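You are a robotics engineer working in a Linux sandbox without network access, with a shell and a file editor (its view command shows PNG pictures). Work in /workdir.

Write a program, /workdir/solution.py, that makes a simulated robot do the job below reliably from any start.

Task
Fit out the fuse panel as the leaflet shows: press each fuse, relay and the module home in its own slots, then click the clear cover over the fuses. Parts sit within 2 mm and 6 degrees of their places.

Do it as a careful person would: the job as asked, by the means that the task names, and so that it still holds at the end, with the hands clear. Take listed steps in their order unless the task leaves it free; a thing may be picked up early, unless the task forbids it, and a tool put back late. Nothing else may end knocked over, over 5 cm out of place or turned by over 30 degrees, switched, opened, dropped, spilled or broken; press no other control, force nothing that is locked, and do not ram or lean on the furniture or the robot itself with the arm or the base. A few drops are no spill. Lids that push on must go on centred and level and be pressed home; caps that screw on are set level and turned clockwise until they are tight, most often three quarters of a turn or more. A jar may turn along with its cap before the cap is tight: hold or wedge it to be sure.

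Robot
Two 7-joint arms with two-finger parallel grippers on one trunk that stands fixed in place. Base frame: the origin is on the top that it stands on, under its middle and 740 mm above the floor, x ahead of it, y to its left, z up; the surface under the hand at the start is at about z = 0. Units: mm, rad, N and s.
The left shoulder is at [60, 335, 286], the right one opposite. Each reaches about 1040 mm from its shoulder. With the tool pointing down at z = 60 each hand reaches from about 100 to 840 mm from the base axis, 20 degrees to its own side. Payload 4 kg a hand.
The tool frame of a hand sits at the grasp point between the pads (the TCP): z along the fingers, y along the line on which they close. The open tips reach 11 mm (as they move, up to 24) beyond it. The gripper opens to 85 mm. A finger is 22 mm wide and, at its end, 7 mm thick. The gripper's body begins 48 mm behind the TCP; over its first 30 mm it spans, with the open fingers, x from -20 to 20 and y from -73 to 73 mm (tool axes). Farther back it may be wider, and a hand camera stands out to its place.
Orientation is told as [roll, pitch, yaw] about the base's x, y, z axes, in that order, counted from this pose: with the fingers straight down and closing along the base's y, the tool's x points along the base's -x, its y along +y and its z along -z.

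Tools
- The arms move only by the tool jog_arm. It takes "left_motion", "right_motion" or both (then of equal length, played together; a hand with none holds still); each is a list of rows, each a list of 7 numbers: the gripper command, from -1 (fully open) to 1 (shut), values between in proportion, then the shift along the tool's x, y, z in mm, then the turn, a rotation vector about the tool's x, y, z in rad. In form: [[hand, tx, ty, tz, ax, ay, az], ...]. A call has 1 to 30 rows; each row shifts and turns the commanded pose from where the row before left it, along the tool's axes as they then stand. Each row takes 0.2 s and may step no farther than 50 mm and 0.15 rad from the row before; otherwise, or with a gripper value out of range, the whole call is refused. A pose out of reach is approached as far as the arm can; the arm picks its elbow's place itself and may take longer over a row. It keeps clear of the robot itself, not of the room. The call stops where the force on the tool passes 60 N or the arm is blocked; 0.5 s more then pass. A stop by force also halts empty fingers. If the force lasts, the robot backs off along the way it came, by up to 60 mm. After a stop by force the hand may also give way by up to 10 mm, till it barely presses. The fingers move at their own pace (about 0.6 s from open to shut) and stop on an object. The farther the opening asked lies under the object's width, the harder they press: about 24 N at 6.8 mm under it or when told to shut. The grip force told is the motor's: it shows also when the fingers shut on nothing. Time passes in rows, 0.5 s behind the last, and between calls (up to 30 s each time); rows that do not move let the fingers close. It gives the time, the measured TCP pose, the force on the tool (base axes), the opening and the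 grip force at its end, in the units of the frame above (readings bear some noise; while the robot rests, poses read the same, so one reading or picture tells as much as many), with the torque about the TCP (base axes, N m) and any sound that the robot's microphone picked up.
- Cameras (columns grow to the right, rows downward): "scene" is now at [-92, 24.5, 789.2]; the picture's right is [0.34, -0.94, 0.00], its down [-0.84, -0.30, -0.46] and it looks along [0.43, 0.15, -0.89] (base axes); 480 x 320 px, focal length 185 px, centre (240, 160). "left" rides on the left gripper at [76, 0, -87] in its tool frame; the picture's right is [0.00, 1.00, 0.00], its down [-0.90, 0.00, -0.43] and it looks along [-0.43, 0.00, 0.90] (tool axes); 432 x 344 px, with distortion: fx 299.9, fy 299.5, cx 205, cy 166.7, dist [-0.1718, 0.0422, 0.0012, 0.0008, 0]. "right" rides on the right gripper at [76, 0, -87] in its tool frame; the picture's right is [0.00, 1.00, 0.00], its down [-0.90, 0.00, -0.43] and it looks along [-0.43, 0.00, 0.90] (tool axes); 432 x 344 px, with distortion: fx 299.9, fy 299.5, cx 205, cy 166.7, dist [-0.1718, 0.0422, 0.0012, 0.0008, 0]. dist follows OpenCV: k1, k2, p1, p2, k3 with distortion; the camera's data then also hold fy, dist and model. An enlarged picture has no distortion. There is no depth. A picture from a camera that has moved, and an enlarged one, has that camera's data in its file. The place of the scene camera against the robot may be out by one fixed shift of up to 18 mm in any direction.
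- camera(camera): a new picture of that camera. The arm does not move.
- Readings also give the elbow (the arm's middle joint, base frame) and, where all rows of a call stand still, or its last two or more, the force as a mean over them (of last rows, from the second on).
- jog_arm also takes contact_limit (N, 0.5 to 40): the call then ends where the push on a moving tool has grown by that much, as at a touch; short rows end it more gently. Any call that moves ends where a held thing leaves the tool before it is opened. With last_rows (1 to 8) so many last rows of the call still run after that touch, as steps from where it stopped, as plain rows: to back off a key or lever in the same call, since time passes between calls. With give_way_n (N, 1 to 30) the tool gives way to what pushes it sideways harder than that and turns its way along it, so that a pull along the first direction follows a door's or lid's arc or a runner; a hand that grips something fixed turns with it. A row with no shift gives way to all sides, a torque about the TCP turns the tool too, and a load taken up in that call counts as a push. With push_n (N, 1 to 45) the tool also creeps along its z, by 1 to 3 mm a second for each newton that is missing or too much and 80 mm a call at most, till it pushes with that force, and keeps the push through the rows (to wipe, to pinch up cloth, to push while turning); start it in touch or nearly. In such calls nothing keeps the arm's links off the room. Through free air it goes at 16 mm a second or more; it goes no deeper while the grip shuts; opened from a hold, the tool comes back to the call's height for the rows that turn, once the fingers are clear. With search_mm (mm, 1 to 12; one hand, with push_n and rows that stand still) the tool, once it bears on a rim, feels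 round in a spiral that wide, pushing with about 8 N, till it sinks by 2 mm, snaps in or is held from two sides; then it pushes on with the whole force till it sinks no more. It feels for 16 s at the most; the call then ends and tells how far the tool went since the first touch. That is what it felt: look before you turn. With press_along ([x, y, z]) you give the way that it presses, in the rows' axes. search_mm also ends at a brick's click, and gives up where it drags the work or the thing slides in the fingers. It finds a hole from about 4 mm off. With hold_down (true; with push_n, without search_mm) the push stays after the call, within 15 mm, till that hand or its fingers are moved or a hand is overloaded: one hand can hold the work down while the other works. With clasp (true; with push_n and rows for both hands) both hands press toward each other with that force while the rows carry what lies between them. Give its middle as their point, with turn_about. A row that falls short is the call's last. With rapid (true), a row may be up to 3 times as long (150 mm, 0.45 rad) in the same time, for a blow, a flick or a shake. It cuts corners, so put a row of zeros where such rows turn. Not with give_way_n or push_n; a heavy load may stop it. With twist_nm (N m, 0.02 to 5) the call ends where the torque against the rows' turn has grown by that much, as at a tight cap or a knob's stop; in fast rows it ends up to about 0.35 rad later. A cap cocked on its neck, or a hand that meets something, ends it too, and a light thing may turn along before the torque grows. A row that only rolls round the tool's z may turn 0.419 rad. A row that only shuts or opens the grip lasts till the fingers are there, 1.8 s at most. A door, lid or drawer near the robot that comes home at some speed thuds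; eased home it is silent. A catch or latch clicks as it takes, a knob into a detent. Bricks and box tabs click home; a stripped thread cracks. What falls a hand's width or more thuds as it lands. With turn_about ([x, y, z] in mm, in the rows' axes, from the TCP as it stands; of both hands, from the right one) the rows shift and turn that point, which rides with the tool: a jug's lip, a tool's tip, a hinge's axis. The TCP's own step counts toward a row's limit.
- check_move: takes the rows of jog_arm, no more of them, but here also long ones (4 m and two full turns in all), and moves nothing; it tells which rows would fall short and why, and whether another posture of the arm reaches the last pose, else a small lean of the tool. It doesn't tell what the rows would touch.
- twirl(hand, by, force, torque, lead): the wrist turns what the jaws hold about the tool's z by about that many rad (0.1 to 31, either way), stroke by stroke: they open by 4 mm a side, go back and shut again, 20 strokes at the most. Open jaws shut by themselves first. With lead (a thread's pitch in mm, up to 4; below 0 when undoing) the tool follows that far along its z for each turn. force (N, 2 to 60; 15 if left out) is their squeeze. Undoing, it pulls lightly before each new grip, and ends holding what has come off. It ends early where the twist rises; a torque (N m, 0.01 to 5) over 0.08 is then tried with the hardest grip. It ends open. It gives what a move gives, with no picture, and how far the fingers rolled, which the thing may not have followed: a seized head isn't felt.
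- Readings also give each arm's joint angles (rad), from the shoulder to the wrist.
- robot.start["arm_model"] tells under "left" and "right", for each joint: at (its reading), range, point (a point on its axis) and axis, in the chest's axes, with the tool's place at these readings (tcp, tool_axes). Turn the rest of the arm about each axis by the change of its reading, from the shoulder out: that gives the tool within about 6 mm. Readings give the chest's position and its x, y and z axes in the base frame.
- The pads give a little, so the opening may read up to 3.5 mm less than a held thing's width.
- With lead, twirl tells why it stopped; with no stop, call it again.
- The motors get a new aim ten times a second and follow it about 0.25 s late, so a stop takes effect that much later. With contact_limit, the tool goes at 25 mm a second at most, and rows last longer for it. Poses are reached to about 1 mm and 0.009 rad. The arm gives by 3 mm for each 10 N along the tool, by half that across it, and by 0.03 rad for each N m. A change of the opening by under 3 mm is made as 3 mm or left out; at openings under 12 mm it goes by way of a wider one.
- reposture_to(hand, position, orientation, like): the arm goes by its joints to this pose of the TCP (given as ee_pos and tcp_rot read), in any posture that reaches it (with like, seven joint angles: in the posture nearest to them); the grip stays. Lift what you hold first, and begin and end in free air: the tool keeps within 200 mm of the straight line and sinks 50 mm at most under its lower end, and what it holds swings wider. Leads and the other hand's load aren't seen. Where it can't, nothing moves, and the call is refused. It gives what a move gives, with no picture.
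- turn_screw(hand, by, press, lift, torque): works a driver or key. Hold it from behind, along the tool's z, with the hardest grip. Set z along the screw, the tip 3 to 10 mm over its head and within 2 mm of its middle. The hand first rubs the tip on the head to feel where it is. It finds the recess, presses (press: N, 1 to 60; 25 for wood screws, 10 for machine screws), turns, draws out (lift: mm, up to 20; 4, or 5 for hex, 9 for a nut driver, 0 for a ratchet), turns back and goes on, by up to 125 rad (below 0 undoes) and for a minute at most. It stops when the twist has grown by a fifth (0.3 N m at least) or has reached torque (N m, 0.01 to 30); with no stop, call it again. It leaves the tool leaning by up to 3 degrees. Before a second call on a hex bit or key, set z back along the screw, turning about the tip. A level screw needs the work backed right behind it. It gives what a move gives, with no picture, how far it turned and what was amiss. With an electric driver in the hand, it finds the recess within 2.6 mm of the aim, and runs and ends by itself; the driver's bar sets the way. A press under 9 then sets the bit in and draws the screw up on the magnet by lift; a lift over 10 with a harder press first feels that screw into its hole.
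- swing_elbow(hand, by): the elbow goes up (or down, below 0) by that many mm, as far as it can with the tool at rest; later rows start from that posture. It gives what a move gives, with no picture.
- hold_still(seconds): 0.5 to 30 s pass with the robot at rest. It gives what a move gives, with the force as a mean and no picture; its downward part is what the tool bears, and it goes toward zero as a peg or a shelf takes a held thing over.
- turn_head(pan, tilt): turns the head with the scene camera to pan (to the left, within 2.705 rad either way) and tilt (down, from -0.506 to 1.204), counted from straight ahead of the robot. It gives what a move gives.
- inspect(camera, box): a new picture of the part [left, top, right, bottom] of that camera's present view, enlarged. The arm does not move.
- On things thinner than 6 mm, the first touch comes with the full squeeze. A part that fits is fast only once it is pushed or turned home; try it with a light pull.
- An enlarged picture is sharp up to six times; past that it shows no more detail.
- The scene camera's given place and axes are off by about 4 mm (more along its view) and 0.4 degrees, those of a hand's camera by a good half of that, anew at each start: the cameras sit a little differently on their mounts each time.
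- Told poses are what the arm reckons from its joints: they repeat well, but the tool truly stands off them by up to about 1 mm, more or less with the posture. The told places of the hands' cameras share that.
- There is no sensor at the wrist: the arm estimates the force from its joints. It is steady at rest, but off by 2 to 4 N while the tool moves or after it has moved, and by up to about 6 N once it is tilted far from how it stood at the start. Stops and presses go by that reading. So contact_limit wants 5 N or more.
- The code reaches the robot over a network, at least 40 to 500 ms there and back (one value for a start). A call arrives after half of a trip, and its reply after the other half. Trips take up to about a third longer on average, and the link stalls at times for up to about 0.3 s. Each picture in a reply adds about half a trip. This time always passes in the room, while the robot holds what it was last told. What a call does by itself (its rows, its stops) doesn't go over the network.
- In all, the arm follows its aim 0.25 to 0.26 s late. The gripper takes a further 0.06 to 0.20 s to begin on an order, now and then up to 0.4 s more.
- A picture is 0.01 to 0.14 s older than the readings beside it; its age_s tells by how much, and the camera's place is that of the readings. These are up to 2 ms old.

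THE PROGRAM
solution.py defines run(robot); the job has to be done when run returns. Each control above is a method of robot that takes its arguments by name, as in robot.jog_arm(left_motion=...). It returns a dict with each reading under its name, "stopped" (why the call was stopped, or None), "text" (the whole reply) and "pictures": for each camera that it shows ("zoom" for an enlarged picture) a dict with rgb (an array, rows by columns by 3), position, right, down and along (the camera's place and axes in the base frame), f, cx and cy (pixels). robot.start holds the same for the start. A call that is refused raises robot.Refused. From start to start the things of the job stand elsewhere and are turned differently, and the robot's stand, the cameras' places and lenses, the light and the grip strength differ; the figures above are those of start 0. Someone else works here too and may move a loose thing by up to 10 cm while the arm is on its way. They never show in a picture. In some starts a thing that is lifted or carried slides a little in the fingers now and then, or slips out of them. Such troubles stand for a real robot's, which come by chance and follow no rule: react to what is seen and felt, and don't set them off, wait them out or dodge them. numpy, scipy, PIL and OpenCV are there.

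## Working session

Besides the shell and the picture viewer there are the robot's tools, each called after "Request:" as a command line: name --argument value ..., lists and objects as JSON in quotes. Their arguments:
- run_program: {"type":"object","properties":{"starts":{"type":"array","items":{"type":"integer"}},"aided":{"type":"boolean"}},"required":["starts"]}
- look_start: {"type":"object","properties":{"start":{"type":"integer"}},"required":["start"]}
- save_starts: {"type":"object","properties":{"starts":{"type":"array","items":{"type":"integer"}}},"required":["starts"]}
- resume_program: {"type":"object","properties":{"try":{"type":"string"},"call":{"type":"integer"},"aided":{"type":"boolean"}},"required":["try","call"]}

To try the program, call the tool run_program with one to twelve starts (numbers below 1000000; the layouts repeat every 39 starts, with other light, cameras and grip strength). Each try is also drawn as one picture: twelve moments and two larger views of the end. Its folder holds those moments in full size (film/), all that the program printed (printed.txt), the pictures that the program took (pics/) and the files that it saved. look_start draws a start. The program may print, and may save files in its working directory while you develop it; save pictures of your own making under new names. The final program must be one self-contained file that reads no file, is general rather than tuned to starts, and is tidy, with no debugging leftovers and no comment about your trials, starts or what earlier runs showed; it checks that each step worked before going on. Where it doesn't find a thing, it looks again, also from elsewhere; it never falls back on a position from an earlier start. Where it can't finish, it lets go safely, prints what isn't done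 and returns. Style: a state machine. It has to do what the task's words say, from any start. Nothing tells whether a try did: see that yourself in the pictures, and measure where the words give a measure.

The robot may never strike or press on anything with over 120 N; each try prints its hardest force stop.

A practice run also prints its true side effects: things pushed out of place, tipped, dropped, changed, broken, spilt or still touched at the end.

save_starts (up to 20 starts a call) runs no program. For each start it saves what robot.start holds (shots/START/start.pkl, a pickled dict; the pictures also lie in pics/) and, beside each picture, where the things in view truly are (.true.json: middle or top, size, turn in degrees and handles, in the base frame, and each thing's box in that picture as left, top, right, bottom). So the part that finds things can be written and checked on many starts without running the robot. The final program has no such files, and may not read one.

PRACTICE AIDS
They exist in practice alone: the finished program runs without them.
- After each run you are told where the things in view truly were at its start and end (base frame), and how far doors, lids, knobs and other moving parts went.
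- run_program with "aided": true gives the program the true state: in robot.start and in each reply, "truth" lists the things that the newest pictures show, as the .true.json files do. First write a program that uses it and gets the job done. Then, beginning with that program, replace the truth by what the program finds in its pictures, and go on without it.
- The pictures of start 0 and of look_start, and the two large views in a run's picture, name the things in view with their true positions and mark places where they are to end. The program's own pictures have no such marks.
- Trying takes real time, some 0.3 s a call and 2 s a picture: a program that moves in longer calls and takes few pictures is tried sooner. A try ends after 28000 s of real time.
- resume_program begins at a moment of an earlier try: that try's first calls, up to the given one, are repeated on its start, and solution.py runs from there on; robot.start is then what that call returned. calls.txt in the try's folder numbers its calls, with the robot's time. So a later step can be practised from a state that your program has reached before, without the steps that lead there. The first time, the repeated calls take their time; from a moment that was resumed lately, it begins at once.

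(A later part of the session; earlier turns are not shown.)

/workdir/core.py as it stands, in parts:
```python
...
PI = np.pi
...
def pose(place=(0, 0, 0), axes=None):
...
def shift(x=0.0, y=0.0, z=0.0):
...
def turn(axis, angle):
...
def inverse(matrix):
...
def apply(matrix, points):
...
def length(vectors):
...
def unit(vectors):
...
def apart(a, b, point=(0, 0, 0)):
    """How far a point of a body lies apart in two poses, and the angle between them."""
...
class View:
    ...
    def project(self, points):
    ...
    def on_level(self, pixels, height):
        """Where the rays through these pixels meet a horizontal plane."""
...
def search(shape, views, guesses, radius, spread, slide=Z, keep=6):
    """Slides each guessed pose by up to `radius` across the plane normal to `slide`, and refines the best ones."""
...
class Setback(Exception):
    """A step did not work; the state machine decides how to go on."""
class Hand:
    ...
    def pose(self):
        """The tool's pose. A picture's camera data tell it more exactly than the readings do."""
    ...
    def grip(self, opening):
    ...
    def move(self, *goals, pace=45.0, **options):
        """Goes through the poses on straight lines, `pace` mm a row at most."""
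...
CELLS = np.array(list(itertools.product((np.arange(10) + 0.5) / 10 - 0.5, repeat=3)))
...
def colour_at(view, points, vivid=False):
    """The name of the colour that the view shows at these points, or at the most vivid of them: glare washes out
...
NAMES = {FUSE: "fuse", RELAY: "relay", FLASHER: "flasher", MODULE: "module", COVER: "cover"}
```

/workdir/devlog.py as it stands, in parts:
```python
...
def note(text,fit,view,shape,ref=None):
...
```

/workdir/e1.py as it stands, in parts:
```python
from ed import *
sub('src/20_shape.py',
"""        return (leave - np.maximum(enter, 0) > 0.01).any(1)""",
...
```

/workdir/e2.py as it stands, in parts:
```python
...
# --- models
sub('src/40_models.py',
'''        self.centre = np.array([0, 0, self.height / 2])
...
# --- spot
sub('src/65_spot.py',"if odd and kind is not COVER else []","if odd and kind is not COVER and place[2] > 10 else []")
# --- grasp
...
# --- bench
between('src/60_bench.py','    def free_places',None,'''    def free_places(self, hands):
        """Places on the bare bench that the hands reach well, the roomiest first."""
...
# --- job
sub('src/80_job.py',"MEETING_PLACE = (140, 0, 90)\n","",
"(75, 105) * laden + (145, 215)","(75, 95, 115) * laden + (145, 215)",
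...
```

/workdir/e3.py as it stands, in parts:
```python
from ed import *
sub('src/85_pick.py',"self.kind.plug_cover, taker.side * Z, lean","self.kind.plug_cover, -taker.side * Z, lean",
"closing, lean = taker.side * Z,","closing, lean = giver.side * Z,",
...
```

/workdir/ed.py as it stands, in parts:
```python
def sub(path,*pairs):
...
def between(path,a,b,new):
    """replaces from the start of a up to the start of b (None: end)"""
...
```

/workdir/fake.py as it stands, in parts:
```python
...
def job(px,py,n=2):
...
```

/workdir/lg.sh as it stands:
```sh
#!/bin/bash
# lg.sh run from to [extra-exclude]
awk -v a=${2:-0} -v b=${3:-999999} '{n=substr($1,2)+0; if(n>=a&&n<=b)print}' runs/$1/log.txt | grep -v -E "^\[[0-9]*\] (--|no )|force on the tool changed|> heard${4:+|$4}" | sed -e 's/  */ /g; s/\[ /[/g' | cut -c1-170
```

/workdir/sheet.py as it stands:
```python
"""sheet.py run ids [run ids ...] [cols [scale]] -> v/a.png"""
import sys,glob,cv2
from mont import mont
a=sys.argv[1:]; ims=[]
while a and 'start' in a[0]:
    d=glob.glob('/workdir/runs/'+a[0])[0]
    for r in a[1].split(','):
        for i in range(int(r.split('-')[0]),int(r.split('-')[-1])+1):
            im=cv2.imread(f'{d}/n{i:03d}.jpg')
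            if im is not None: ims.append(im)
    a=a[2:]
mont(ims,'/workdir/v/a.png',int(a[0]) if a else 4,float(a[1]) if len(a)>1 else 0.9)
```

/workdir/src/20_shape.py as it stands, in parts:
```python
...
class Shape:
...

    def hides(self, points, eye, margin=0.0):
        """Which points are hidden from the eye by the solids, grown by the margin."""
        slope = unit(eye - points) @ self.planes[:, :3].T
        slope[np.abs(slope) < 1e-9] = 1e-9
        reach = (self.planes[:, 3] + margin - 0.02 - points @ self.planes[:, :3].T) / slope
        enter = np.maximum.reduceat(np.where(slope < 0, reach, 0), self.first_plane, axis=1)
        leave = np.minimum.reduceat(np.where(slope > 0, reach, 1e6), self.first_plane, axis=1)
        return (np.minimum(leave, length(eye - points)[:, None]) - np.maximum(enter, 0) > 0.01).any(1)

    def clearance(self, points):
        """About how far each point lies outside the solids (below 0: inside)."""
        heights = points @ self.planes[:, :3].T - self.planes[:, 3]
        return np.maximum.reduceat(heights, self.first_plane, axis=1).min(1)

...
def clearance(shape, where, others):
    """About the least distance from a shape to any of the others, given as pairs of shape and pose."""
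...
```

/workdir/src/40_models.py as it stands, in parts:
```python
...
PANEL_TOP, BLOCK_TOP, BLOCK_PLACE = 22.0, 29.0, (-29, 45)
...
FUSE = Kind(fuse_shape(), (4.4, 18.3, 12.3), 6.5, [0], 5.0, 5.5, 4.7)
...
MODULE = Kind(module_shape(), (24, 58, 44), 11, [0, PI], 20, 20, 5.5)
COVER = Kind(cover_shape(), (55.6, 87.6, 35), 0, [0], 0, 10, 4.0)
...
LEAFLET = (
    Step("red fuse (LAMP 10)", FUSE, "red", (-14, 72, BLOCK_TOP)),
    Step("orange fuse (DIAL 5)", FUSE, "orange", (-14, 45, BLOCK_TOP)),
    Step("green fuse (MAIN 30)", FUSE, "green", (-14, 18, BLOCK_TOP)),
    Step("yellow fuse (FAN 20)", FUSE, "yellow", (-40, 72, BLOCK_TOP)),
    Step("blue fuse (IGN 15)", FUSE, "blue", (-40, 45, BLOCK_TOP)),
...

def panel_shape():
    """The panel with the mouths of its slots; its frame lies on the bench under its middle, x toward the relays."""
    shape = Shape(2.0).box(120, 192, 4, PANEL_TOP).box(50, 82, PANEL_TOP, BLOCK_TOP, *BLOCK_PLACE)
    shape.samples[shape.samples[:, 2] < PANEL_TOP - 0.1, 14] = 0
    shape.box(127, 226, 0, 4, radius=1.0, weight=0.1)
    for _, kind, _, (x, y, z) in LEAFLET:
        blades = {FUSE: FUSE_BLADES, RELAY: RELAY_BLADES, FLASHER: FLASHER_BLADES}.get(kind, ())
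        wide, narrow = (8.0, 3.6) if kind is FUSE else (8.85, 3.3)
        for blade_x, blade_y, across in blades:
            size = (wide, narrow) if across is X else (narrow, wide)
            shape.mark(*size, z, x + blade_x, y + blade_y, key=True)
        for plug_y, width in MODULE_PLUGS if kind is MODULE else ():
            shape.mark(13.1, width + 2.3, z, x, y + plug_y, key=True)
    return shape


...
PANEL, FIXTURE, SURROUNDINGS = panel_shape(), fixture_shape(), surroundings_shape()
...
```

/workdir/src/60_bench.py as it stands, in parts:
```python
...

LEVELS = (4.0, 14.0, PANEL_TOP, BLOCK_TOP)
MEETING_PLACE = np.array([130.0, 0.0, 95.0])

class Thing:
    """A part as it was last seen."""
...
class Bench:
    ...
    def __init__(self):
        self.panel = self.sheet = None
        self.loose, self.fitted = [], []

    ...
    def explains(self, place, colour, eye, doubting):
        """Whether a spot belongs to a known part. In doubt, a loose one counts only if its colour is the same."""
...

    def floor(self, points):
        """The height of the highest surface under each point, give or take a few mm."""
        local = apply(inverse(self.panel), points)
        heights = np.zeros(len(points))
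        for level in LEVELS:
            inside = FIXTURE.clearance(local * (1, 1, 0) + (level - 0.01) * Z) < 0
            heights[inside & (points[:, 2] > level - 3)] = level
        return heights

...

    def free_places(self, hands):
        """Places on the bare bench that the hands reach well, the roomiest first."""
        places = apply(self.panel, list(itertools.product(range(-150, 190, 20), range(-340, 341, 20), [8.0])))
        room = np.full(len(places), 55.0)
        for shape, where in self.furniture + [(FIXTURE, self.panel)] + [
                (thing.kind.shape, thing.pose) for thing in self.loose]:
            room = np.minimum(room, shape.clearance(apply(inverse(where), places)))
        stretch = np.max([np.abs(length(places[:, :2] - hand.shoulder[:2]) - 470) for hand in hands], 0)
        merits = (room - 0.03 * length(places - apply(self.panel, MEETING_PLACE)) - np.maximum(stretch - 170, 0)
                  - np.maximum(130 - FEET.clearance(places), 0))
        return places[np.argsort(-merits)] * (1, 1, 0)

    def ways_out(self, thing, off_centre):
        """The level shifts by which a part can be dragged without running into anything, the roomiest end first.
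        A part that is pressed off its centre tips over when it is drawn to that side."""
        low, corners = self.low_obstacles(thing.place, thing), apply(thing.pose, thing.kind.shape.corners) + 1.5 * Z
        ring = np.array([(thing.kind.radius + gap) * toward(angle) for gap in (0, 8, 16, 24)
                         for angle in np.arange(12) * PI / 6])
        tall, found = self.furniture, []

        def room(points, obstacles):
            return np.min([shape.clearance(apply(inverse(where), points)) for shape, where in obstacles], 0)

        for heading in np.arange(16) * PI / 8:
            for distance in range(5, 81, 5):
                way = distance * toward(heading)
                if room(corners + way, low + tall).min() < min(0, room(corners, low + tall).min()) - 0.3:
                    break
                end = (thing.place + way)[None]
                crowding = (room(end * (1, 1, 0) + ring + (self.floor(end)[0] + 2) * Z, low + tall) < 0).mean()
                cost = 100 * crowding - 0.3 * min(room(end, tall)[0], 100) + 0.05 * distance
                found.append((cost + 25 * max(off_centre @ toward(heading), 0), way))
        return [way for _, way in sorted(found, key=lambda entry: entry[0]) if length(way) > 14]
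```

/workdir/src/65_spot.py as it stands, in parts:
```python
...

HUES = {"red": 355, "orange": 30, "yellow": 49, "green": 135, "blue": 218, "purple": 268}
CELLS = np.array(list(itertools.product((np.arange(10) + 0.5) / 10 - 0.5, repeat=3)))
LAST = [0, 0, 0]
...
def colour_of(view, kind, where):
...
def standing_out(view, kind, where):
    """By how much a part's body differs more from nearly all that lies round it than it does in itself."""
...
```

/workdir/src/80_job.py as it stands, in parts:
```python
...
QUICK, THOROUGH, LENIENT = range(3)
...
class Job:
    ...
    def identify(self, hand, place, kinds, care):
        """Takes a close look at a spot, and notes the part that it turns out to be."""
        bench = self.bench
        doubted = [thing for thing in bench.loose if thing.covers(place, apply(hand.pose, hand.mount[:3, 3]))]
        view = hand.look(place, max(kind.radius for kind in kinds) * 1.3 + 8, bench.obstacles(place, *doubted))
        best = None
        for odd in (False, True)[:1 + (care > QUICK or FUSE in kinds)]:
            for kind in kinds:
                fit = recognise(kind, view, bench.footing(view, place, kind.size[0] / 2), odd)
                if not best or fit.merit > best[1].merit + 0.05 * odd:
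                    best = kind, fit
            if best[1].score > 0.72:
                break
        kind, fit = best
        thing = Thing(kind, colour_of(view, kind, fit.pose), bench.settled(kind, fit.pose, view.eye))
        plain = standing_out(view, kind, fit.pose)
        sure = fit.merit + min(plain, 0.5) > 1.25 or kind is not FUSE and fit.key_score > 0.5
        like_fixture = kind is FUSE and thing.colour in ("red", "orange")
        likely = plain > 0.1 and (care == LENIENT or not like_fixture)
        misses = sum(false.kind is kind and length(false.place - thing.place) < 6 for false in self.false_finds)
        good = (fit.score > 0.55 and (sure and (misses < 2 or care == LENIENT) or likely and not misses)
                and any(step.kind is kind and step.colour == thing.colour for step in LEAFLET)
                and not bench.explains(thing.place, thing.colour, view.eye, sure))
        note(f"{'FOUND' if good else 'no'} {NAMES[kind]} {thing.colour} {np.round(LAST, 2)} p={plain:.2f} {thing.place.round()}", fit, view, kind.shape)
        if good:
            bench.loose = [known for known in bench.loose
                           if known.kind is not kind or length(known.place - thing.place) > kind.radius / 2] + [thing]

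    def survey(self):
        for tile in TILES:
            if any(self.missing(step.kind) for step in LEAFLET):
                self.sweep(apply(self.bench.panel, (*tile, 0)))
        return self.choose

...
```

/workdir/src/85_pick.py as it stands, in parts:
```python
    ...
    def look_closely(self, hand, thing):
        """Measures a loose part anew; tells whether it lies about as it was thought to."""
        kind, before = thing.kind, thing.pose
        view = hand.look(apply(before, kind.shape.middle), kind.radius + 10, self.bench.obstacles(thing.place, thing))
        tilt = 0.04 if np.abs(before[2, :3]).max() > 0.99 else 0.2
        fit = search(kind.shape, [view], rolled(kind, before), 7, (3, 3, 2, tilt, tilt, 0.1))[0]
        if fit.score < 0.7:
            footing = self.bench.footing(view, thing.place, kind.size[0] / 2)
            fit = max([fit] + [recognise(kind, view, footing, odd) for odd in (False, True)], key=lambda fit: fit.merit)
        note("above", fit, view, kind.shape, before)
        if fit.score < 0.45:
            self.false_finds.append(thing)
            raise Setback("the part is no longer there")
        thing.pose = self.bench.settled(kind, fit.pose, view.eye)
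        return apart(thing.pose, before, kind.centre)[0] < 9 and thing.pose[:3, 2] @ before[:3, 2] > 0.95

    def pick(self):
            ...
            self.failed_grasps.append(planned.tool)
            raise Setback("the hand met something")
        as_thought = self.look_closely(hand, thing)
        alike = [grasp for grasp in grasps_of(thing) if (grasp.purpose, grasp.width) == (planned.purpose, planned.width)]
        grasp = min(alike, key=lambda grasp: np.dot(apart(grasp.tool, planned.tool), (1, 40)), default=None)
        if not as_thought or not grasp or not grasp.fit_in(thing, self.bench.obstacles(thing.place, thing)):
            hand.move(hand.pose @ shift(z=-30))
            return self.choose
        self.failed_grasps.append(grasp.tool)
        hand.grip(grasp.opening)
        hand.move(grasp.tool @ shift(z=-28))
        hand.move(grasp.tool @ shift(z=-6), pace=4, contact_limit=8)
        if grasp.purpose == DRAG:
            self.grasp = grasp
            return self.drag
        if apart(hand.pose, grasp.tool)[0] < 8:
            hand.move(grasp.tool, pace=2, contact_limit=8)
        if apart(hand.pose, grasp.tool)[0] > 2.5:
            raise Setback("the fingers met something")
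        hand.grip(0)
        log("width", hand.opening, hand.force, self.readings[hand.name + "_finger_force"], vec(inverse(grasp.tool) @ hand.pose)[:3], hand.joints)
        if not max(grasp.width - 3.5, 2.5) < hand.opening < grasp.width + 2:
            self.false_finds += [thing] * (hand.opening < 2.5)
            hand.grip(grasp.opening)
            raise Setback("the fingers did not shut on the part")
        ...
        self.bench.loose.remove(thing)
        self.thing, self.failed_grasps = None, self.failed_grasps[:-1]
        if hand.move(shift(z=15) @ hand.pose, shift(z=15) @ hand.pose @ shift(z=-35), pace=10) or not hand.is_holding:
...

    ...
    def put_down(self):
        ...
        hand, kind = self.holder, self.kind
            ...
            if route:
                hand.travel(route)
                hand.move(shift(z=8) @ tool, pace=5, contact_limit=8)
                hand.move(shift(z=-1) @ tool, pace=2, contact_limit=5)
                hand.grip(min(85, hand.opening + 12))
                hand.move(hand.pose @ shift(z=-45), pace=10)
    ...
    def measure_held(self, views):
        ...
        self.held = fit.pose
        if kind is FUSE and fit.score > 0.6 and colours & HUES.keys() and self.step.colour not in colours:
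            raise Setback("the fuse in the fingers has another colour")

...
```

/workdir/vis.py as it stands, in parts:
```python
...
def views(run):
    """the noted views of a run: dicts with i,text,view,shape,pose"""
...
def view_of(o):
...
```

```bash
cd /workdir; ./lg.sh 030_start49 320 385 'untwist|pads|push|panel|own' | cut -c1-140; echo ...; ./lg.sh 030_start49 690 722 'untwist|pads|push|panel|own' | cut -c1-140;  echo; ./lg.sh 030_start50 305 352 'untwist|pads|push|panel|own' | cut -c1-140; grep "FOUND fuse yellow" runs/030_start50/log.txt | sed 's/  */ /g' | cut -c1-130 | awk 'NR%4==0'; grep -c "drag \[" runs/030_start50/log.txt; echo; grep "yellow\|\[14[3-7]. 31\|\[15[6-9]. 2[56]" runs/030_start55/log.txt | sed 's/  */ /g' | cut -c1-140 | head
```

```text
[322] pressed -0.39 ['snap']
[322] ===== yellow fuse (FAN 20)
[323] grasp left offer 1 18.3 30.3 0.32
[327] above #75 s=0.91 k=0.90 [-1.41 0.16 -0.29 -0.29 0.36 -0.32]
[332] width 18.5 [1.2 -0.5 0.3] 26.0 [-0.31 0.6 -0.48] [0.74 0.94 1.22 2.34 -1.31 0.92 -1.29]
[335] > stopped in row 6 (left hand): the held thing left the tool; the commanded pose is now the measured one
[335] SETBACK yellow fuse (FAN 20) hand_over the left hand did not get where it was sent (stopped in row 6 (left hand): the held thing left 
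[337] ===== yellow fuse (FAN 20)
[341] FOUND fuse yellow [57.32 0.78 200. ] p=1.14 [342. 309. 3.] #76 s=0.79 k=0.73 [336.23 306.61 2.23 -16.11 86.72 17.14]
[342] grasp left fetch 6.37 18.3 30.3 0.9
[345] above #77 s=0.90 k=0.84 [-0.78 0.37 0.49 -0.16 0.43 -0.42]
[350] width 19.3 [0.1 0.1 2.7] 25.4 [0.03 0.39 -0.39] [0.37 0.58 0.39 2.42 -0.94 0.24 0.5 ]
[358] ===== yellow fuse (FAN 20)
[362] FOUND fuse yellow [53.91 0.74 173. ] p=1.18 [397. 214. 23.] #78 s=0.77 k=0.62 [390.4 214.92 22.98 3.75 89.87 -5.97]
[363] grasp left offer 1 18.3 30.3 0.4
[366] above #79 s=0.90 k=0.87 [-4.51 -0.11 2.46 0.69 -2.13 1.17]
[369] SETBACK yellow fuse (FAN 20) pick the fingers met something
[371] ===== yellow fuse (FAN 20)
[375] FOUND fuse yellow [53.75 0.73 198. ] p=1.13 [397. 214. 23.] #80 s=0.79 k=0.66 [390.87 214.92 23.24 4.12 89.55 -5.84]
[376] grasp left offer 1 18.3 30.3 0.4
[379] above #81 s=0.90 k=0.89 [-4.41 -0.2 1.88 0.49 -1.65 0.91]
[382] SETBACK yellow fuse (FAN 20) pick the fingers met something
[384] ===== yellow fuse (FAN 20)
...
[691] ===== blue fuse (IGN 15)
[695] FOUND fuse blue [220.08 0.83 159. ] p=0.95 [408. 224. 26.] #123 s=0.76 k=0.72 [413.08 227.02 23.81 85.5 38. -133.33]
[696] unreached 145 [446.17 223.9 108.5 42.86 -150.03 -9.24]
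[697] unreached 215 [446.17 223.9 108.5 42.86 -150.03 -9.24]
[698] unreached 320 [446.17 223.9 108.5 42.86 -150.03 -9.24]
[699] grasp left fetch 5.37 18.3 30.3 1.0
[702] above #124 s=0.89 k=0.88 [-5.59 0.67 0.08 -0.31 1.51 2.97]
[706] SETBACK blue fuse (IGN 15) pick the fingers met something
[708] ===== blue fuse (IGN 15)
[712] FOUND fuse blue [220.62 0.8 162. ] p=0.97 [409. 224. 27.] #125 s=0.78 k=0.72 [413.34 226.83 24.23 83.73 37.82 -134.24]
[713] unreached 145 [448.3 224.67 108.19 42.7 -148.66 -8.89]
[714] unreached 215 [448.3 224.67 108.19 42.7 -148.66 -8.89]
[715] unreached 320 [448.3 224.67 108.19 42.7 -148.66 -8.89]
[716] grasp left fetch 5.37 18.3 30.3 1.0
[719] above #126 s=0.89 k=0.88 [-5.2 0.52 -0.03 -0.29 2.38 3.73]

[305] touch 0.63 ['snap']
[308] pressed 0.53 ['snap']
[308] ===== yellow fuse (FAN 20)
[312] grasp left offer 1 18.3 30.3 0.36
[315] above #82 s=0.82 k=0.86 [-0.95 0.73 -0.32 0.61 -0.37 -1.45]
[320] width 18.5 [-1.4 0.5 0.6] 27.9 [-0.03 -0.1 -0.66] [-0.93 0.63 0.54 2.32 -0.93 0.43 -0.42]
[323] > stopped in row 12 (left hand): the held thing left the tool; the commanded pose is now the measured one
[323] SETBACK yellow fuse (FAN 20) hand_over the left hand did not get where it was sent (stopped in row 12 (left hand): the held thing left
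[325] ===== yellow fuse (FAN 20)
[335] FOUND fuse yellow [53.69 0.8 197. ] p=0.69 [342. 340. 22.] #83 s=0.69 k=0.65 [338.11 334.93 20.92 -43.36 82.68 45.13]
[336] grasp left drag 10.3 0 0.0 0.0
[339] above #84 s=0.87 k=0.93 [-4.88 -2.62 2.37 -0.56 -1.44 -0.51]
[340] ===== yellow fuse (FAN 20)
[340] SETBACK yellow fuse (FAN 20) approach there is no way to take the part
[342] ===== yellow fuse (FAN 20)
[352] FOUND fuse yellow [52.41 0.78 202. ] p=0.64 [344. 341. 24.] #85 s=0.80 k=0.84 [339.7 335.92 22.76 -41.47 81.33 46.61]
[369] FOUND fuse yellow [ 52. 0.8 178.5] p=0.63 [344. 341. 24.] #87 s=0.81 k=0.84 [339.91 336.08 22.99 -41.34 81.18 46.73]
[462] FOUND fuse yellow [ 56.05 0.68 222. ] p=0.54 [344. 342. 19.] #118 s=0.64 k=0.72 [340.55 337.39 18.1 -43.26 84.14 45.41]
[741] FOUND fuse yellow [ 57.67 0.69 187. ] p=0.60 [349. 337. 17.] #203 s=0.75 k=0.83 [345.57 332.01 17.46 -48.45 83.61 40.87]
[961] FOUND fuse yellow [ 56.15 0.8 234. ] p=0.63 [346. 330. 15.] #274 s=0.58 k=0.65 [342.8 324.92 14.75 -46.9 76.84 44.19]
0

[28] no cover yellow [ 44.66 0.31 214. ] p=-0.02 [109. 220. 20.] #4 s=0.13 k=0.56 [106.86 218.22 -0.37 -0.56 3.2 90.11]
[64] no cover yellow [ 40.41 0.32 151. ] p=-0.03 [348. 48. 12.] #25 s=0.44 k=0.34 [347.32 47.56 -5.82 -1.34 2.87 1.17]
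[311] ===== yellow fuse (FAN 20)
[360] no fuse grey [ 68.82 0.14 243. ] p=0.09 [144. 314. 3.] #72 s=0.60 k=0.57 [145.15 319.72 2.93 79.44 62.01 -80.13]
[429] no fuse grey [ 67.27 0.16 212. ] p=0.09 [144. 314. 3.] #103 s=0.59 k=0.58 [145.43 319.87 2.7 79.56 62.18 -80.17]
[508] SETBACK yellow fuse (FAN 20) seek the part is nowhere to be seen
[510] ===== yellow fuse (FAN 20)
[553] no fuse grey [ 67.06 0.16 218. ] p=0.08 [144. 314. 3.] #148 s=0.60 k=0.57 [145.49 319.84 2.94 80. 62.08 -79.63]
[560] no fuse grey [ 68.11 0.15 248. ] p=0.11 [144. 315. 3.] #152 s=0.70 k=0.71 [145.59 320.8 2.84 79.5 62.11 -79.61]
[620] no fuse grey [ 67.5 0.16 249. ] p=0.09 [144. 314. 3.] #179 s=0.60 k=0.57 [145.39 319.95 2.82 79.93 62.21 -79.72]
```

```bash
cd /workdir; grep "cover" runs/030_start49/log.txt | sed 's/  */ /g' | cut -c1-140 | head -12; python sheet.py 030_start49 78,79,123 030_start50 83,84,118,274 030_start55 72,103,152 4 0.5
```

```text
[29] no cover grey [206.67 0.2 225. ] p=0.00 [ 62. 311. 20.] #5 s=0.12 k=0.00 [ 61.26 311.81 2.19 -0.25 2.93 -91.65]
[30] FOUND cover grey [164. 0.05 154. ] p=-0.05 [251. 235. 32.] #6 s=0.58 k=0.78 [249.77 241.03 17.24 18.89 -17.23 89.13]
[200] -- recover
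[335] -- recover
[369] -- recover
[382] -- recover
[395] -- recover
[408] -- recover
[421] -- recover
[434] -- recover
[447] -- recover
[460] -- recover
```

View /workdir/v/a.png

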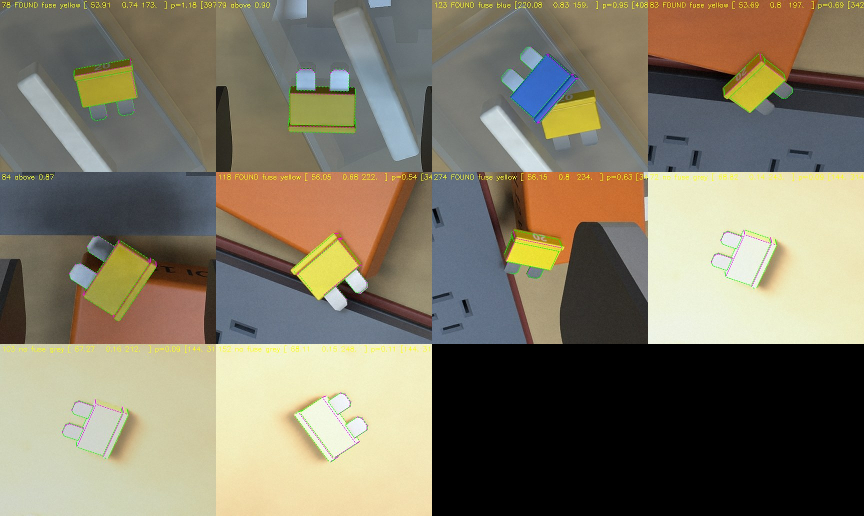

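```bash
cd /workdir; cat > col4.py <<'E'
from vis import *
import glob,re,core,collections
R=collections.defaultdict(list)
for d in sorted(glob.glob('runs/02[3-5]_start*')+glob.glob('runs/030*')):
    V=views(d[5:]); step={}; cur=None
    for l in open(d+'/log.txt'):
        m=re.search(r'===== (\w+) ',l)
        if m: cur=m.group(1)
        m=re.search(r'#(\d+) s=([\d.]+) k=([\d.]+)',l)
        if m: step[int(m.group(1))]=(cur,float(m.group(2)),float(m.group(3)))
    for o in V:
        cur,s,k=step[o['i']]; t=o['text'].split()
        if o['shape']=='COVER.shape' and t[0]=='FOUND': R['cover',].append((s,k,o['pose'][2,3],o['pose'][2,2]))
        if o['shape'] in('RELAY.shape','MODULE.shape','FLASHER.shape') and t[0] in('FOUND','held','above') and s>.55:
            kind=eval(o['shape'][:-6]); v=view_of(o); lab=t[2] if t[0]=='FOUND' else {'black':'grey','ignition':'orange','flasher':'grey'}.get(cur,cur)
            if core.colour_at(v,apply(o['pose'],kind.centre+.7*CELLS*kind.size)) is None: continue
            a=list(core.LAST); core.colour_at(v,apply(o['pose'],kind.centre+.7*CELLS*kind.size),True); R[o['shape'],lab,t[0]].append(a+list(core.LAST))
for k,v in sorted(R.items()):
    v=np.array(v); print(k,len(v),'min',v.min(0),'max',v.max(0))
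v=np.array(R['cover',]); print(np.sort(v[:,0]),np.sort(v[:,1]))
E
time python col4.py
```

```text
('FLASHER.shape', 'grey', 'FOUND') 49 min [ 0.    0.01 82.   10.    0.07 36.  ] max [330.     0.2  163.   229.09   0.39 232.5 ]
('FLASHER.shape', 'grey', 'above') 50 min [ 0.    0.   19.   20.    0.09 60.  ] max [353.33   0.29 149.   222.86   0.45 221.  ]
('FLASHER.shape', 'grey', 'held') 78 min [ 0.    0.   51.   30.    0.11 22.  ] max [345.     0.26 112.   227.37   0.55 216.5 ]
('MODULE.shape', 'orange', 'FOUND') 36 min [ 15.93   0.47 122.    16.85   0.51 119.  ] max [ 26.18   0.84 245.    26.47   0.88 250.  ]
('MODULE.shape', 'orange', 'above') 36 min [14.19  0.4  77.   15.75  0.66 93.5 ] max [ 23.64   0.83 174.    24.93   0.85 211.  ]
('MODULE.shape', 'orange', 'held') 100 min [  7.06   0.34 110.    16.63   0.65  85.  ] max [ 20.79   0.77 233.    23.08   0.87 218.  ]
('RELAY.shape', 'blue', 'FOUND') 34 min [215.59   0.35 107.   215.34   0.4  102.  ] max [227.     0.72 240.   226.15   0.72 239.  ]
('RELAY.shape', 'blue', 'above') 33 min [218.08   0.49  56.   217.8    0.54  81.  ] max [223.53   0.75 237.   223.2    0.77 242.  ]
('RELAY.shape', 'blue', 'held') 91 min [192.5    0.25  40.5  217.5    0.46  91.  ] max [228.68   0.66 180.   223.28   0.68 183.  ]
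('RELAY.shape', 'grey', 'FOUND') 87 min [ 0.    0.   36.    0.    0.03 18.  ] max [348.     0.2  141.   355.     0.58 138.  ]
('RELAY.shape', 'grey', 'above') 85 min [ 0.    0.    9.   20.    0.04 13.  ] max [345.     0.28 160.   340.     0.63 164.  ]
('RELAY.shape', 'grey', 'held') 180 min [ 0.    0.   20.   20.    0.16 16.  ] max [351.43   0.45 112.   231.43   0.75 181.  ]
('cover',) 34 min [ 0.58  0.43 -1.57  0.92] max [ 0.9   0.88 17.24  1.  ]
[0.58 0.69 0.72 0.73 0.74 0.74 0.75 0.75 0.75 0.77 0.77 0.77 0.78 0.78 0.78 0.78 0.78 0.78 0.79 0.79 0.79 0.79 0.79 0.79 0.79 0.79 0.79 0.8  0.81 0.85 0.86 0.87 0.88 0.9 ] [0.43 0.48 0.53 0.57 0.57 0.57 0.58 0.59 0.59 0.6  0.6  0.61 0.62 0.62 0.62 0.63 0.63 0.63 0.64 0.66 0.67 0.67 0.68 0.69 0.71 0.72 0.78 0.78 0.79 0.85 0.86 0.87 0.87 0.88]
real	0m53.538s
user	0m35.753s
sys	0m1.967s
```

```bash
cd /workdir; python - <<'E'
from ed import *
between('src/20_shape.py','    def hides(self','    def clearance(self','''    def crossings(self, points, ways, margin=0.0):
        """How far along the rays from the points each solid, grown by the margin, is entered and left."""
        slope = ways @ self.planes[:, :3].T
        slope[np.abs(slope) < 1e-9] = 1e-9
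        reach = (self.planes[:, 3] + margin - 0.02 - points @ self.planes[:, :3].T) / slope
        return (np.maximum.reduceat(np.where(slope < 0, reach, 0), self.first_plane, axis=1),
                np.minimum.reduceat(np.where(slope > 0, reach, 1e6), self.first_plane, axis=1))

    def hides(self, points, eye, margin=0.0):
        """Which points are hidden from the eye by the solids."""
        enter, leave = self.crossings(points, unit(eye - points), margin)
        return (np.minimum(leave, length(eye - points)[:, None]) - np.maximum(enter, 0) > 0.01).any(1)

''')
between('src/60_bench.py','    def floor(self','    def free_places','''    def floor(self, kind, points):
        """The height of the highest surface that could bear a kind of part under each point, give or take a few mm."""
        supports = [(FIXTURE, self.panel)] + [(thing.kind.shape, thing.pose) for thing in self.things
                                              if thing.kind.radius > kind.radius]
        heights, sky = np.zeros(len(points)), 200
        for shape, where in supports:
            enter, leave = shape.crossings(apply(inverse(where), points * (1, 1, 0) + sky * Z), -where[2:3, :3])
            tops = np.where(enter < leave, sky - enter, 0)
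            tops[points[:, 2:] < tops - np.clip(0.3 * tops, 3, 7)] = 0
            heights = np.maximum(heights, tops.max(1))
        return heights

    def footing(self, kind, view, place):
        """The point of support of a part that the view shows at a place."""
        rise, levels = kind.size[0] / 2, np.arange(60.0, -1, -1)
        feet = np.array([view.on_level(view.project(place), level + rise) for level in levels]) - rise * Z
        return feet[np.argmax(self.floor(kind, feet) >= levels - 0.5)]

    def settled(self, kind, where, eye):
        """A fitted pose slid along the line of sight till it rests on what lies under it."""
        corners = apply(where, kind.shape.corners)
        gap = (corners[:, 2] - self.floor(kind, corners)).min()
        sight = apply(where, kind.centre) - eye
        return pose(-sight * gap / sight[2]) @ where if abs(gap) < 4 + length(sight) / 100 else where

''')
sub('src/60_bench.py','LEVELS = (4.0, 14.0, PANEL_TOP, BLOCK_TOP)\n','','(self.floor(end)[0] + 2)','(self.floor(thing.kind, end)[0] + 2)')
sub('src/65_spot.py','"red": 355','"red": 350')
sub('src/40_models.py','''def panel_shape():''','''def colours_of(kind):
    return {step.colour for step in LEAFLET if step.kind is kind}


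def panel_shape():''')
sub('src/80_job.py','bench.footing(view, place, kind.size[0] / 2), odd)','bench.footing(kind, view, place), odd)')
between('src/80_job.py','        thing = Thing(kind, colour_of(view','    def survey','''        thing = Thing(kind, colour_of(view, kind, fit.pose), bench.settled(kind, fit.pose, view.eye))
        plain = standing_out(view, kind, fit.pose)
        sure = fit.merit + min(plain, 0.5) > 1.25 or kind is not FUSE and fit.key_score > 0.5
        like_fixture = kind is FUSE and thing.colour in ("red", "orange")
        likely = plain > 0.1 and (care == LENIENT or not like_fixture)
        known = bench.explains(thing.place, thing.colour, view.eye, sure)
        if thing.colour not in colours_of(kind) and care > QUICK and kind is self.kind and fit.key_score > 0.5:
            thing.colour, likely = self.step.colour, True
        misses = sum(false.kind is kind and length(false.place - thing.place) < 6 for false in self.false_finds)
        in_fixture = kind is COVER and clearance(kind.shape, thing.pose, [(FIXTURE, bench.panel)]) < -5
        good = (fit.score > 0.55 and (sure and (misses < 2 or care == LENIENT) or likely and not misses)
                and thing.colour in colours_of(kind) and not known and not in_fixture)
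        note(f"{'FOUND' if good else 'no'} {NAMES[kind]} {thing.colour} {np.round(LAST, 2)} p={plain:.2f} {thing.place.round()}", fit, view, kind.shape)
        if good:
            bench.loose = [known for known in bench.loose
                           if known.kind is not kind or length(known.place - thing.place) > kind.radius / 2] + [thing]

''')
sub('src/85_pick.py','self.bench.footing(view, thing.place, kind.size[0] / 2)','self.bench.footing(kind, view, thing.place)',
'''        self.failed_grasps.append(grasp.tool)
        hand.grip(grasp.opening)''','''        earlier, self.failed_grasps = self.failed_grasps, self.failed_grasps + [planned.tool, grasp.tool]
        hand.grip(grasp.opening)''',
'''        if apart(hand.pose, grasp.tool)[0] > 2.5:''','''        if apart(hand.pose, grasp.tool)[0] > (6.5 if earlier else 2.5):''',
'self.thing, self.failed_grasps = None, self.failed_grasps[:-1]','self.thing, self.failed_grasps = None, earlier',
'''                hand.move(shift(z=8) @ tool, pace=5, contact_limit=8)
                hand.move(shift(z=-1) @ tool, pace=2, contact_limit=5)
''','''                if hand.move(shift(z=8) @ tool, pace=5, contact_limit=8):
                    hand.move(shift(z=45) @ tool, pace=10)
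                    self.bench.taken_places.append(place)
                    return self.put_down
                hand.move(shift(z=-1) @ tool, pace=2, contact_limit=5)
''',
'''if kind is FUSE and fit.score > 0.6 and colours & HUES.keys() and self.step.colour not in colours:
            raise Setback("the fuse in the fingers has another colour")''',
'''if fit.score > 0.6 and colours & colours_of(kind) & HUES.keys() and self.step.colour not in colours:
            raise Setback("the part in the fingers has another colour")''')
sub('src/60_bench.py','self.loose, self.fitted = [], []','self.loose, self.fitted, self.taken_places = [], [], []',
'''            room = np.minimum(room, shape.clearance(apply(inverse(where), places)))
''','''            room = np.minimum(room, shape.clearance(apply(inverse(where), places)))
        for place in self.taken_places:
            room = np.minimum(room, length(places - place) - 50)
''')
E
./build.sh; python - <<'E'
from vis import *
import glob,re,core,collections
from fake import job
# black relays that read blue in the hand
n=0
for d in sorted(glob.glob('runs/030*')+glob.glob('runs/02[45]*')):
    cur=None
    for l in open(d+'/log.txt'):
        m=re.search(r'===== (\w+) (\w+)',l)
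        if m: cur=m.groups()
        if cur==('black','relay') and ' held ' in l and '#' in l:
            n+=1
            if 'blue' in l: print(d,l[:110])
print(n)
j=job(274,338); j.bench.panel=shift(274,338,.4)
j.bench.loose=[Thing(MODULE,'orange',pose((375,354,12))@turn(Z,np.radians(-8))@turn(Y,PI/2)@pose(-MODULE.centre))]
print(j.bench.floor(FUSE,np.array([[375,354,18.],[375,354,10],[274,338,22],[245,383,29],[336,338,2],[336,338,0.5],[500,0,0]])))
o=views('030_start49')[6]; print(clearance(COVER.shape,o['pose'],[(FIXTURE,shift(274,138))]))
E
```

```text
runs/030_start49 [1025] held left blue [210.94   0.32  99.5 ] #174 s=0.70 k=0.71 [-0.02  1.14  0.32  0.62 -0.1  -0.07]

runs/030_start49 [1030] held left grey/blue [210.     0.32  87.  ] #177 s=0.59 k=0.53 [-0.01 -1.32 -2.05 -0.96 -0.12 -0.14]

runs/030_start49 [1036] held right grey/blue [211.03   0.33  88.  ] #179 s=0.63 k=0.68 [-0.1   0.26  0.22  0.18 -0.55  0.08]

runs/030_start49 [1118] held left blue [210.     0.32  93.  ] #198 s=0.72 k=0.73 [-0.04  1.09  0.76  0.4   0.01  0.  ]

runs/030_start49 [1123] held left grey/blue [211.11   0.33  83.  ] #201 s=0.64 k=0.66 [-0.08 -1.47 -1.38 -1.28 -0.4  -0.3 ]

runs/030_start49 [1129] held right grey/blue [212.31   0.34  77.  ] #203 s=0.60 k=0.68 [-0.47 -0.1   0.35 -0.08  0.05  0.07]

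runs/030_start50 [1232] held right blue/grey [212.14   0.3   93.  ] #334 s=0.62 k=0.66 [-0.45  0.19  0.85  0.28  1.38 -0.35]

152
[23.98  0.   22.38 29.38  4.38  0.    0.  ]
-11.396803257276941
```

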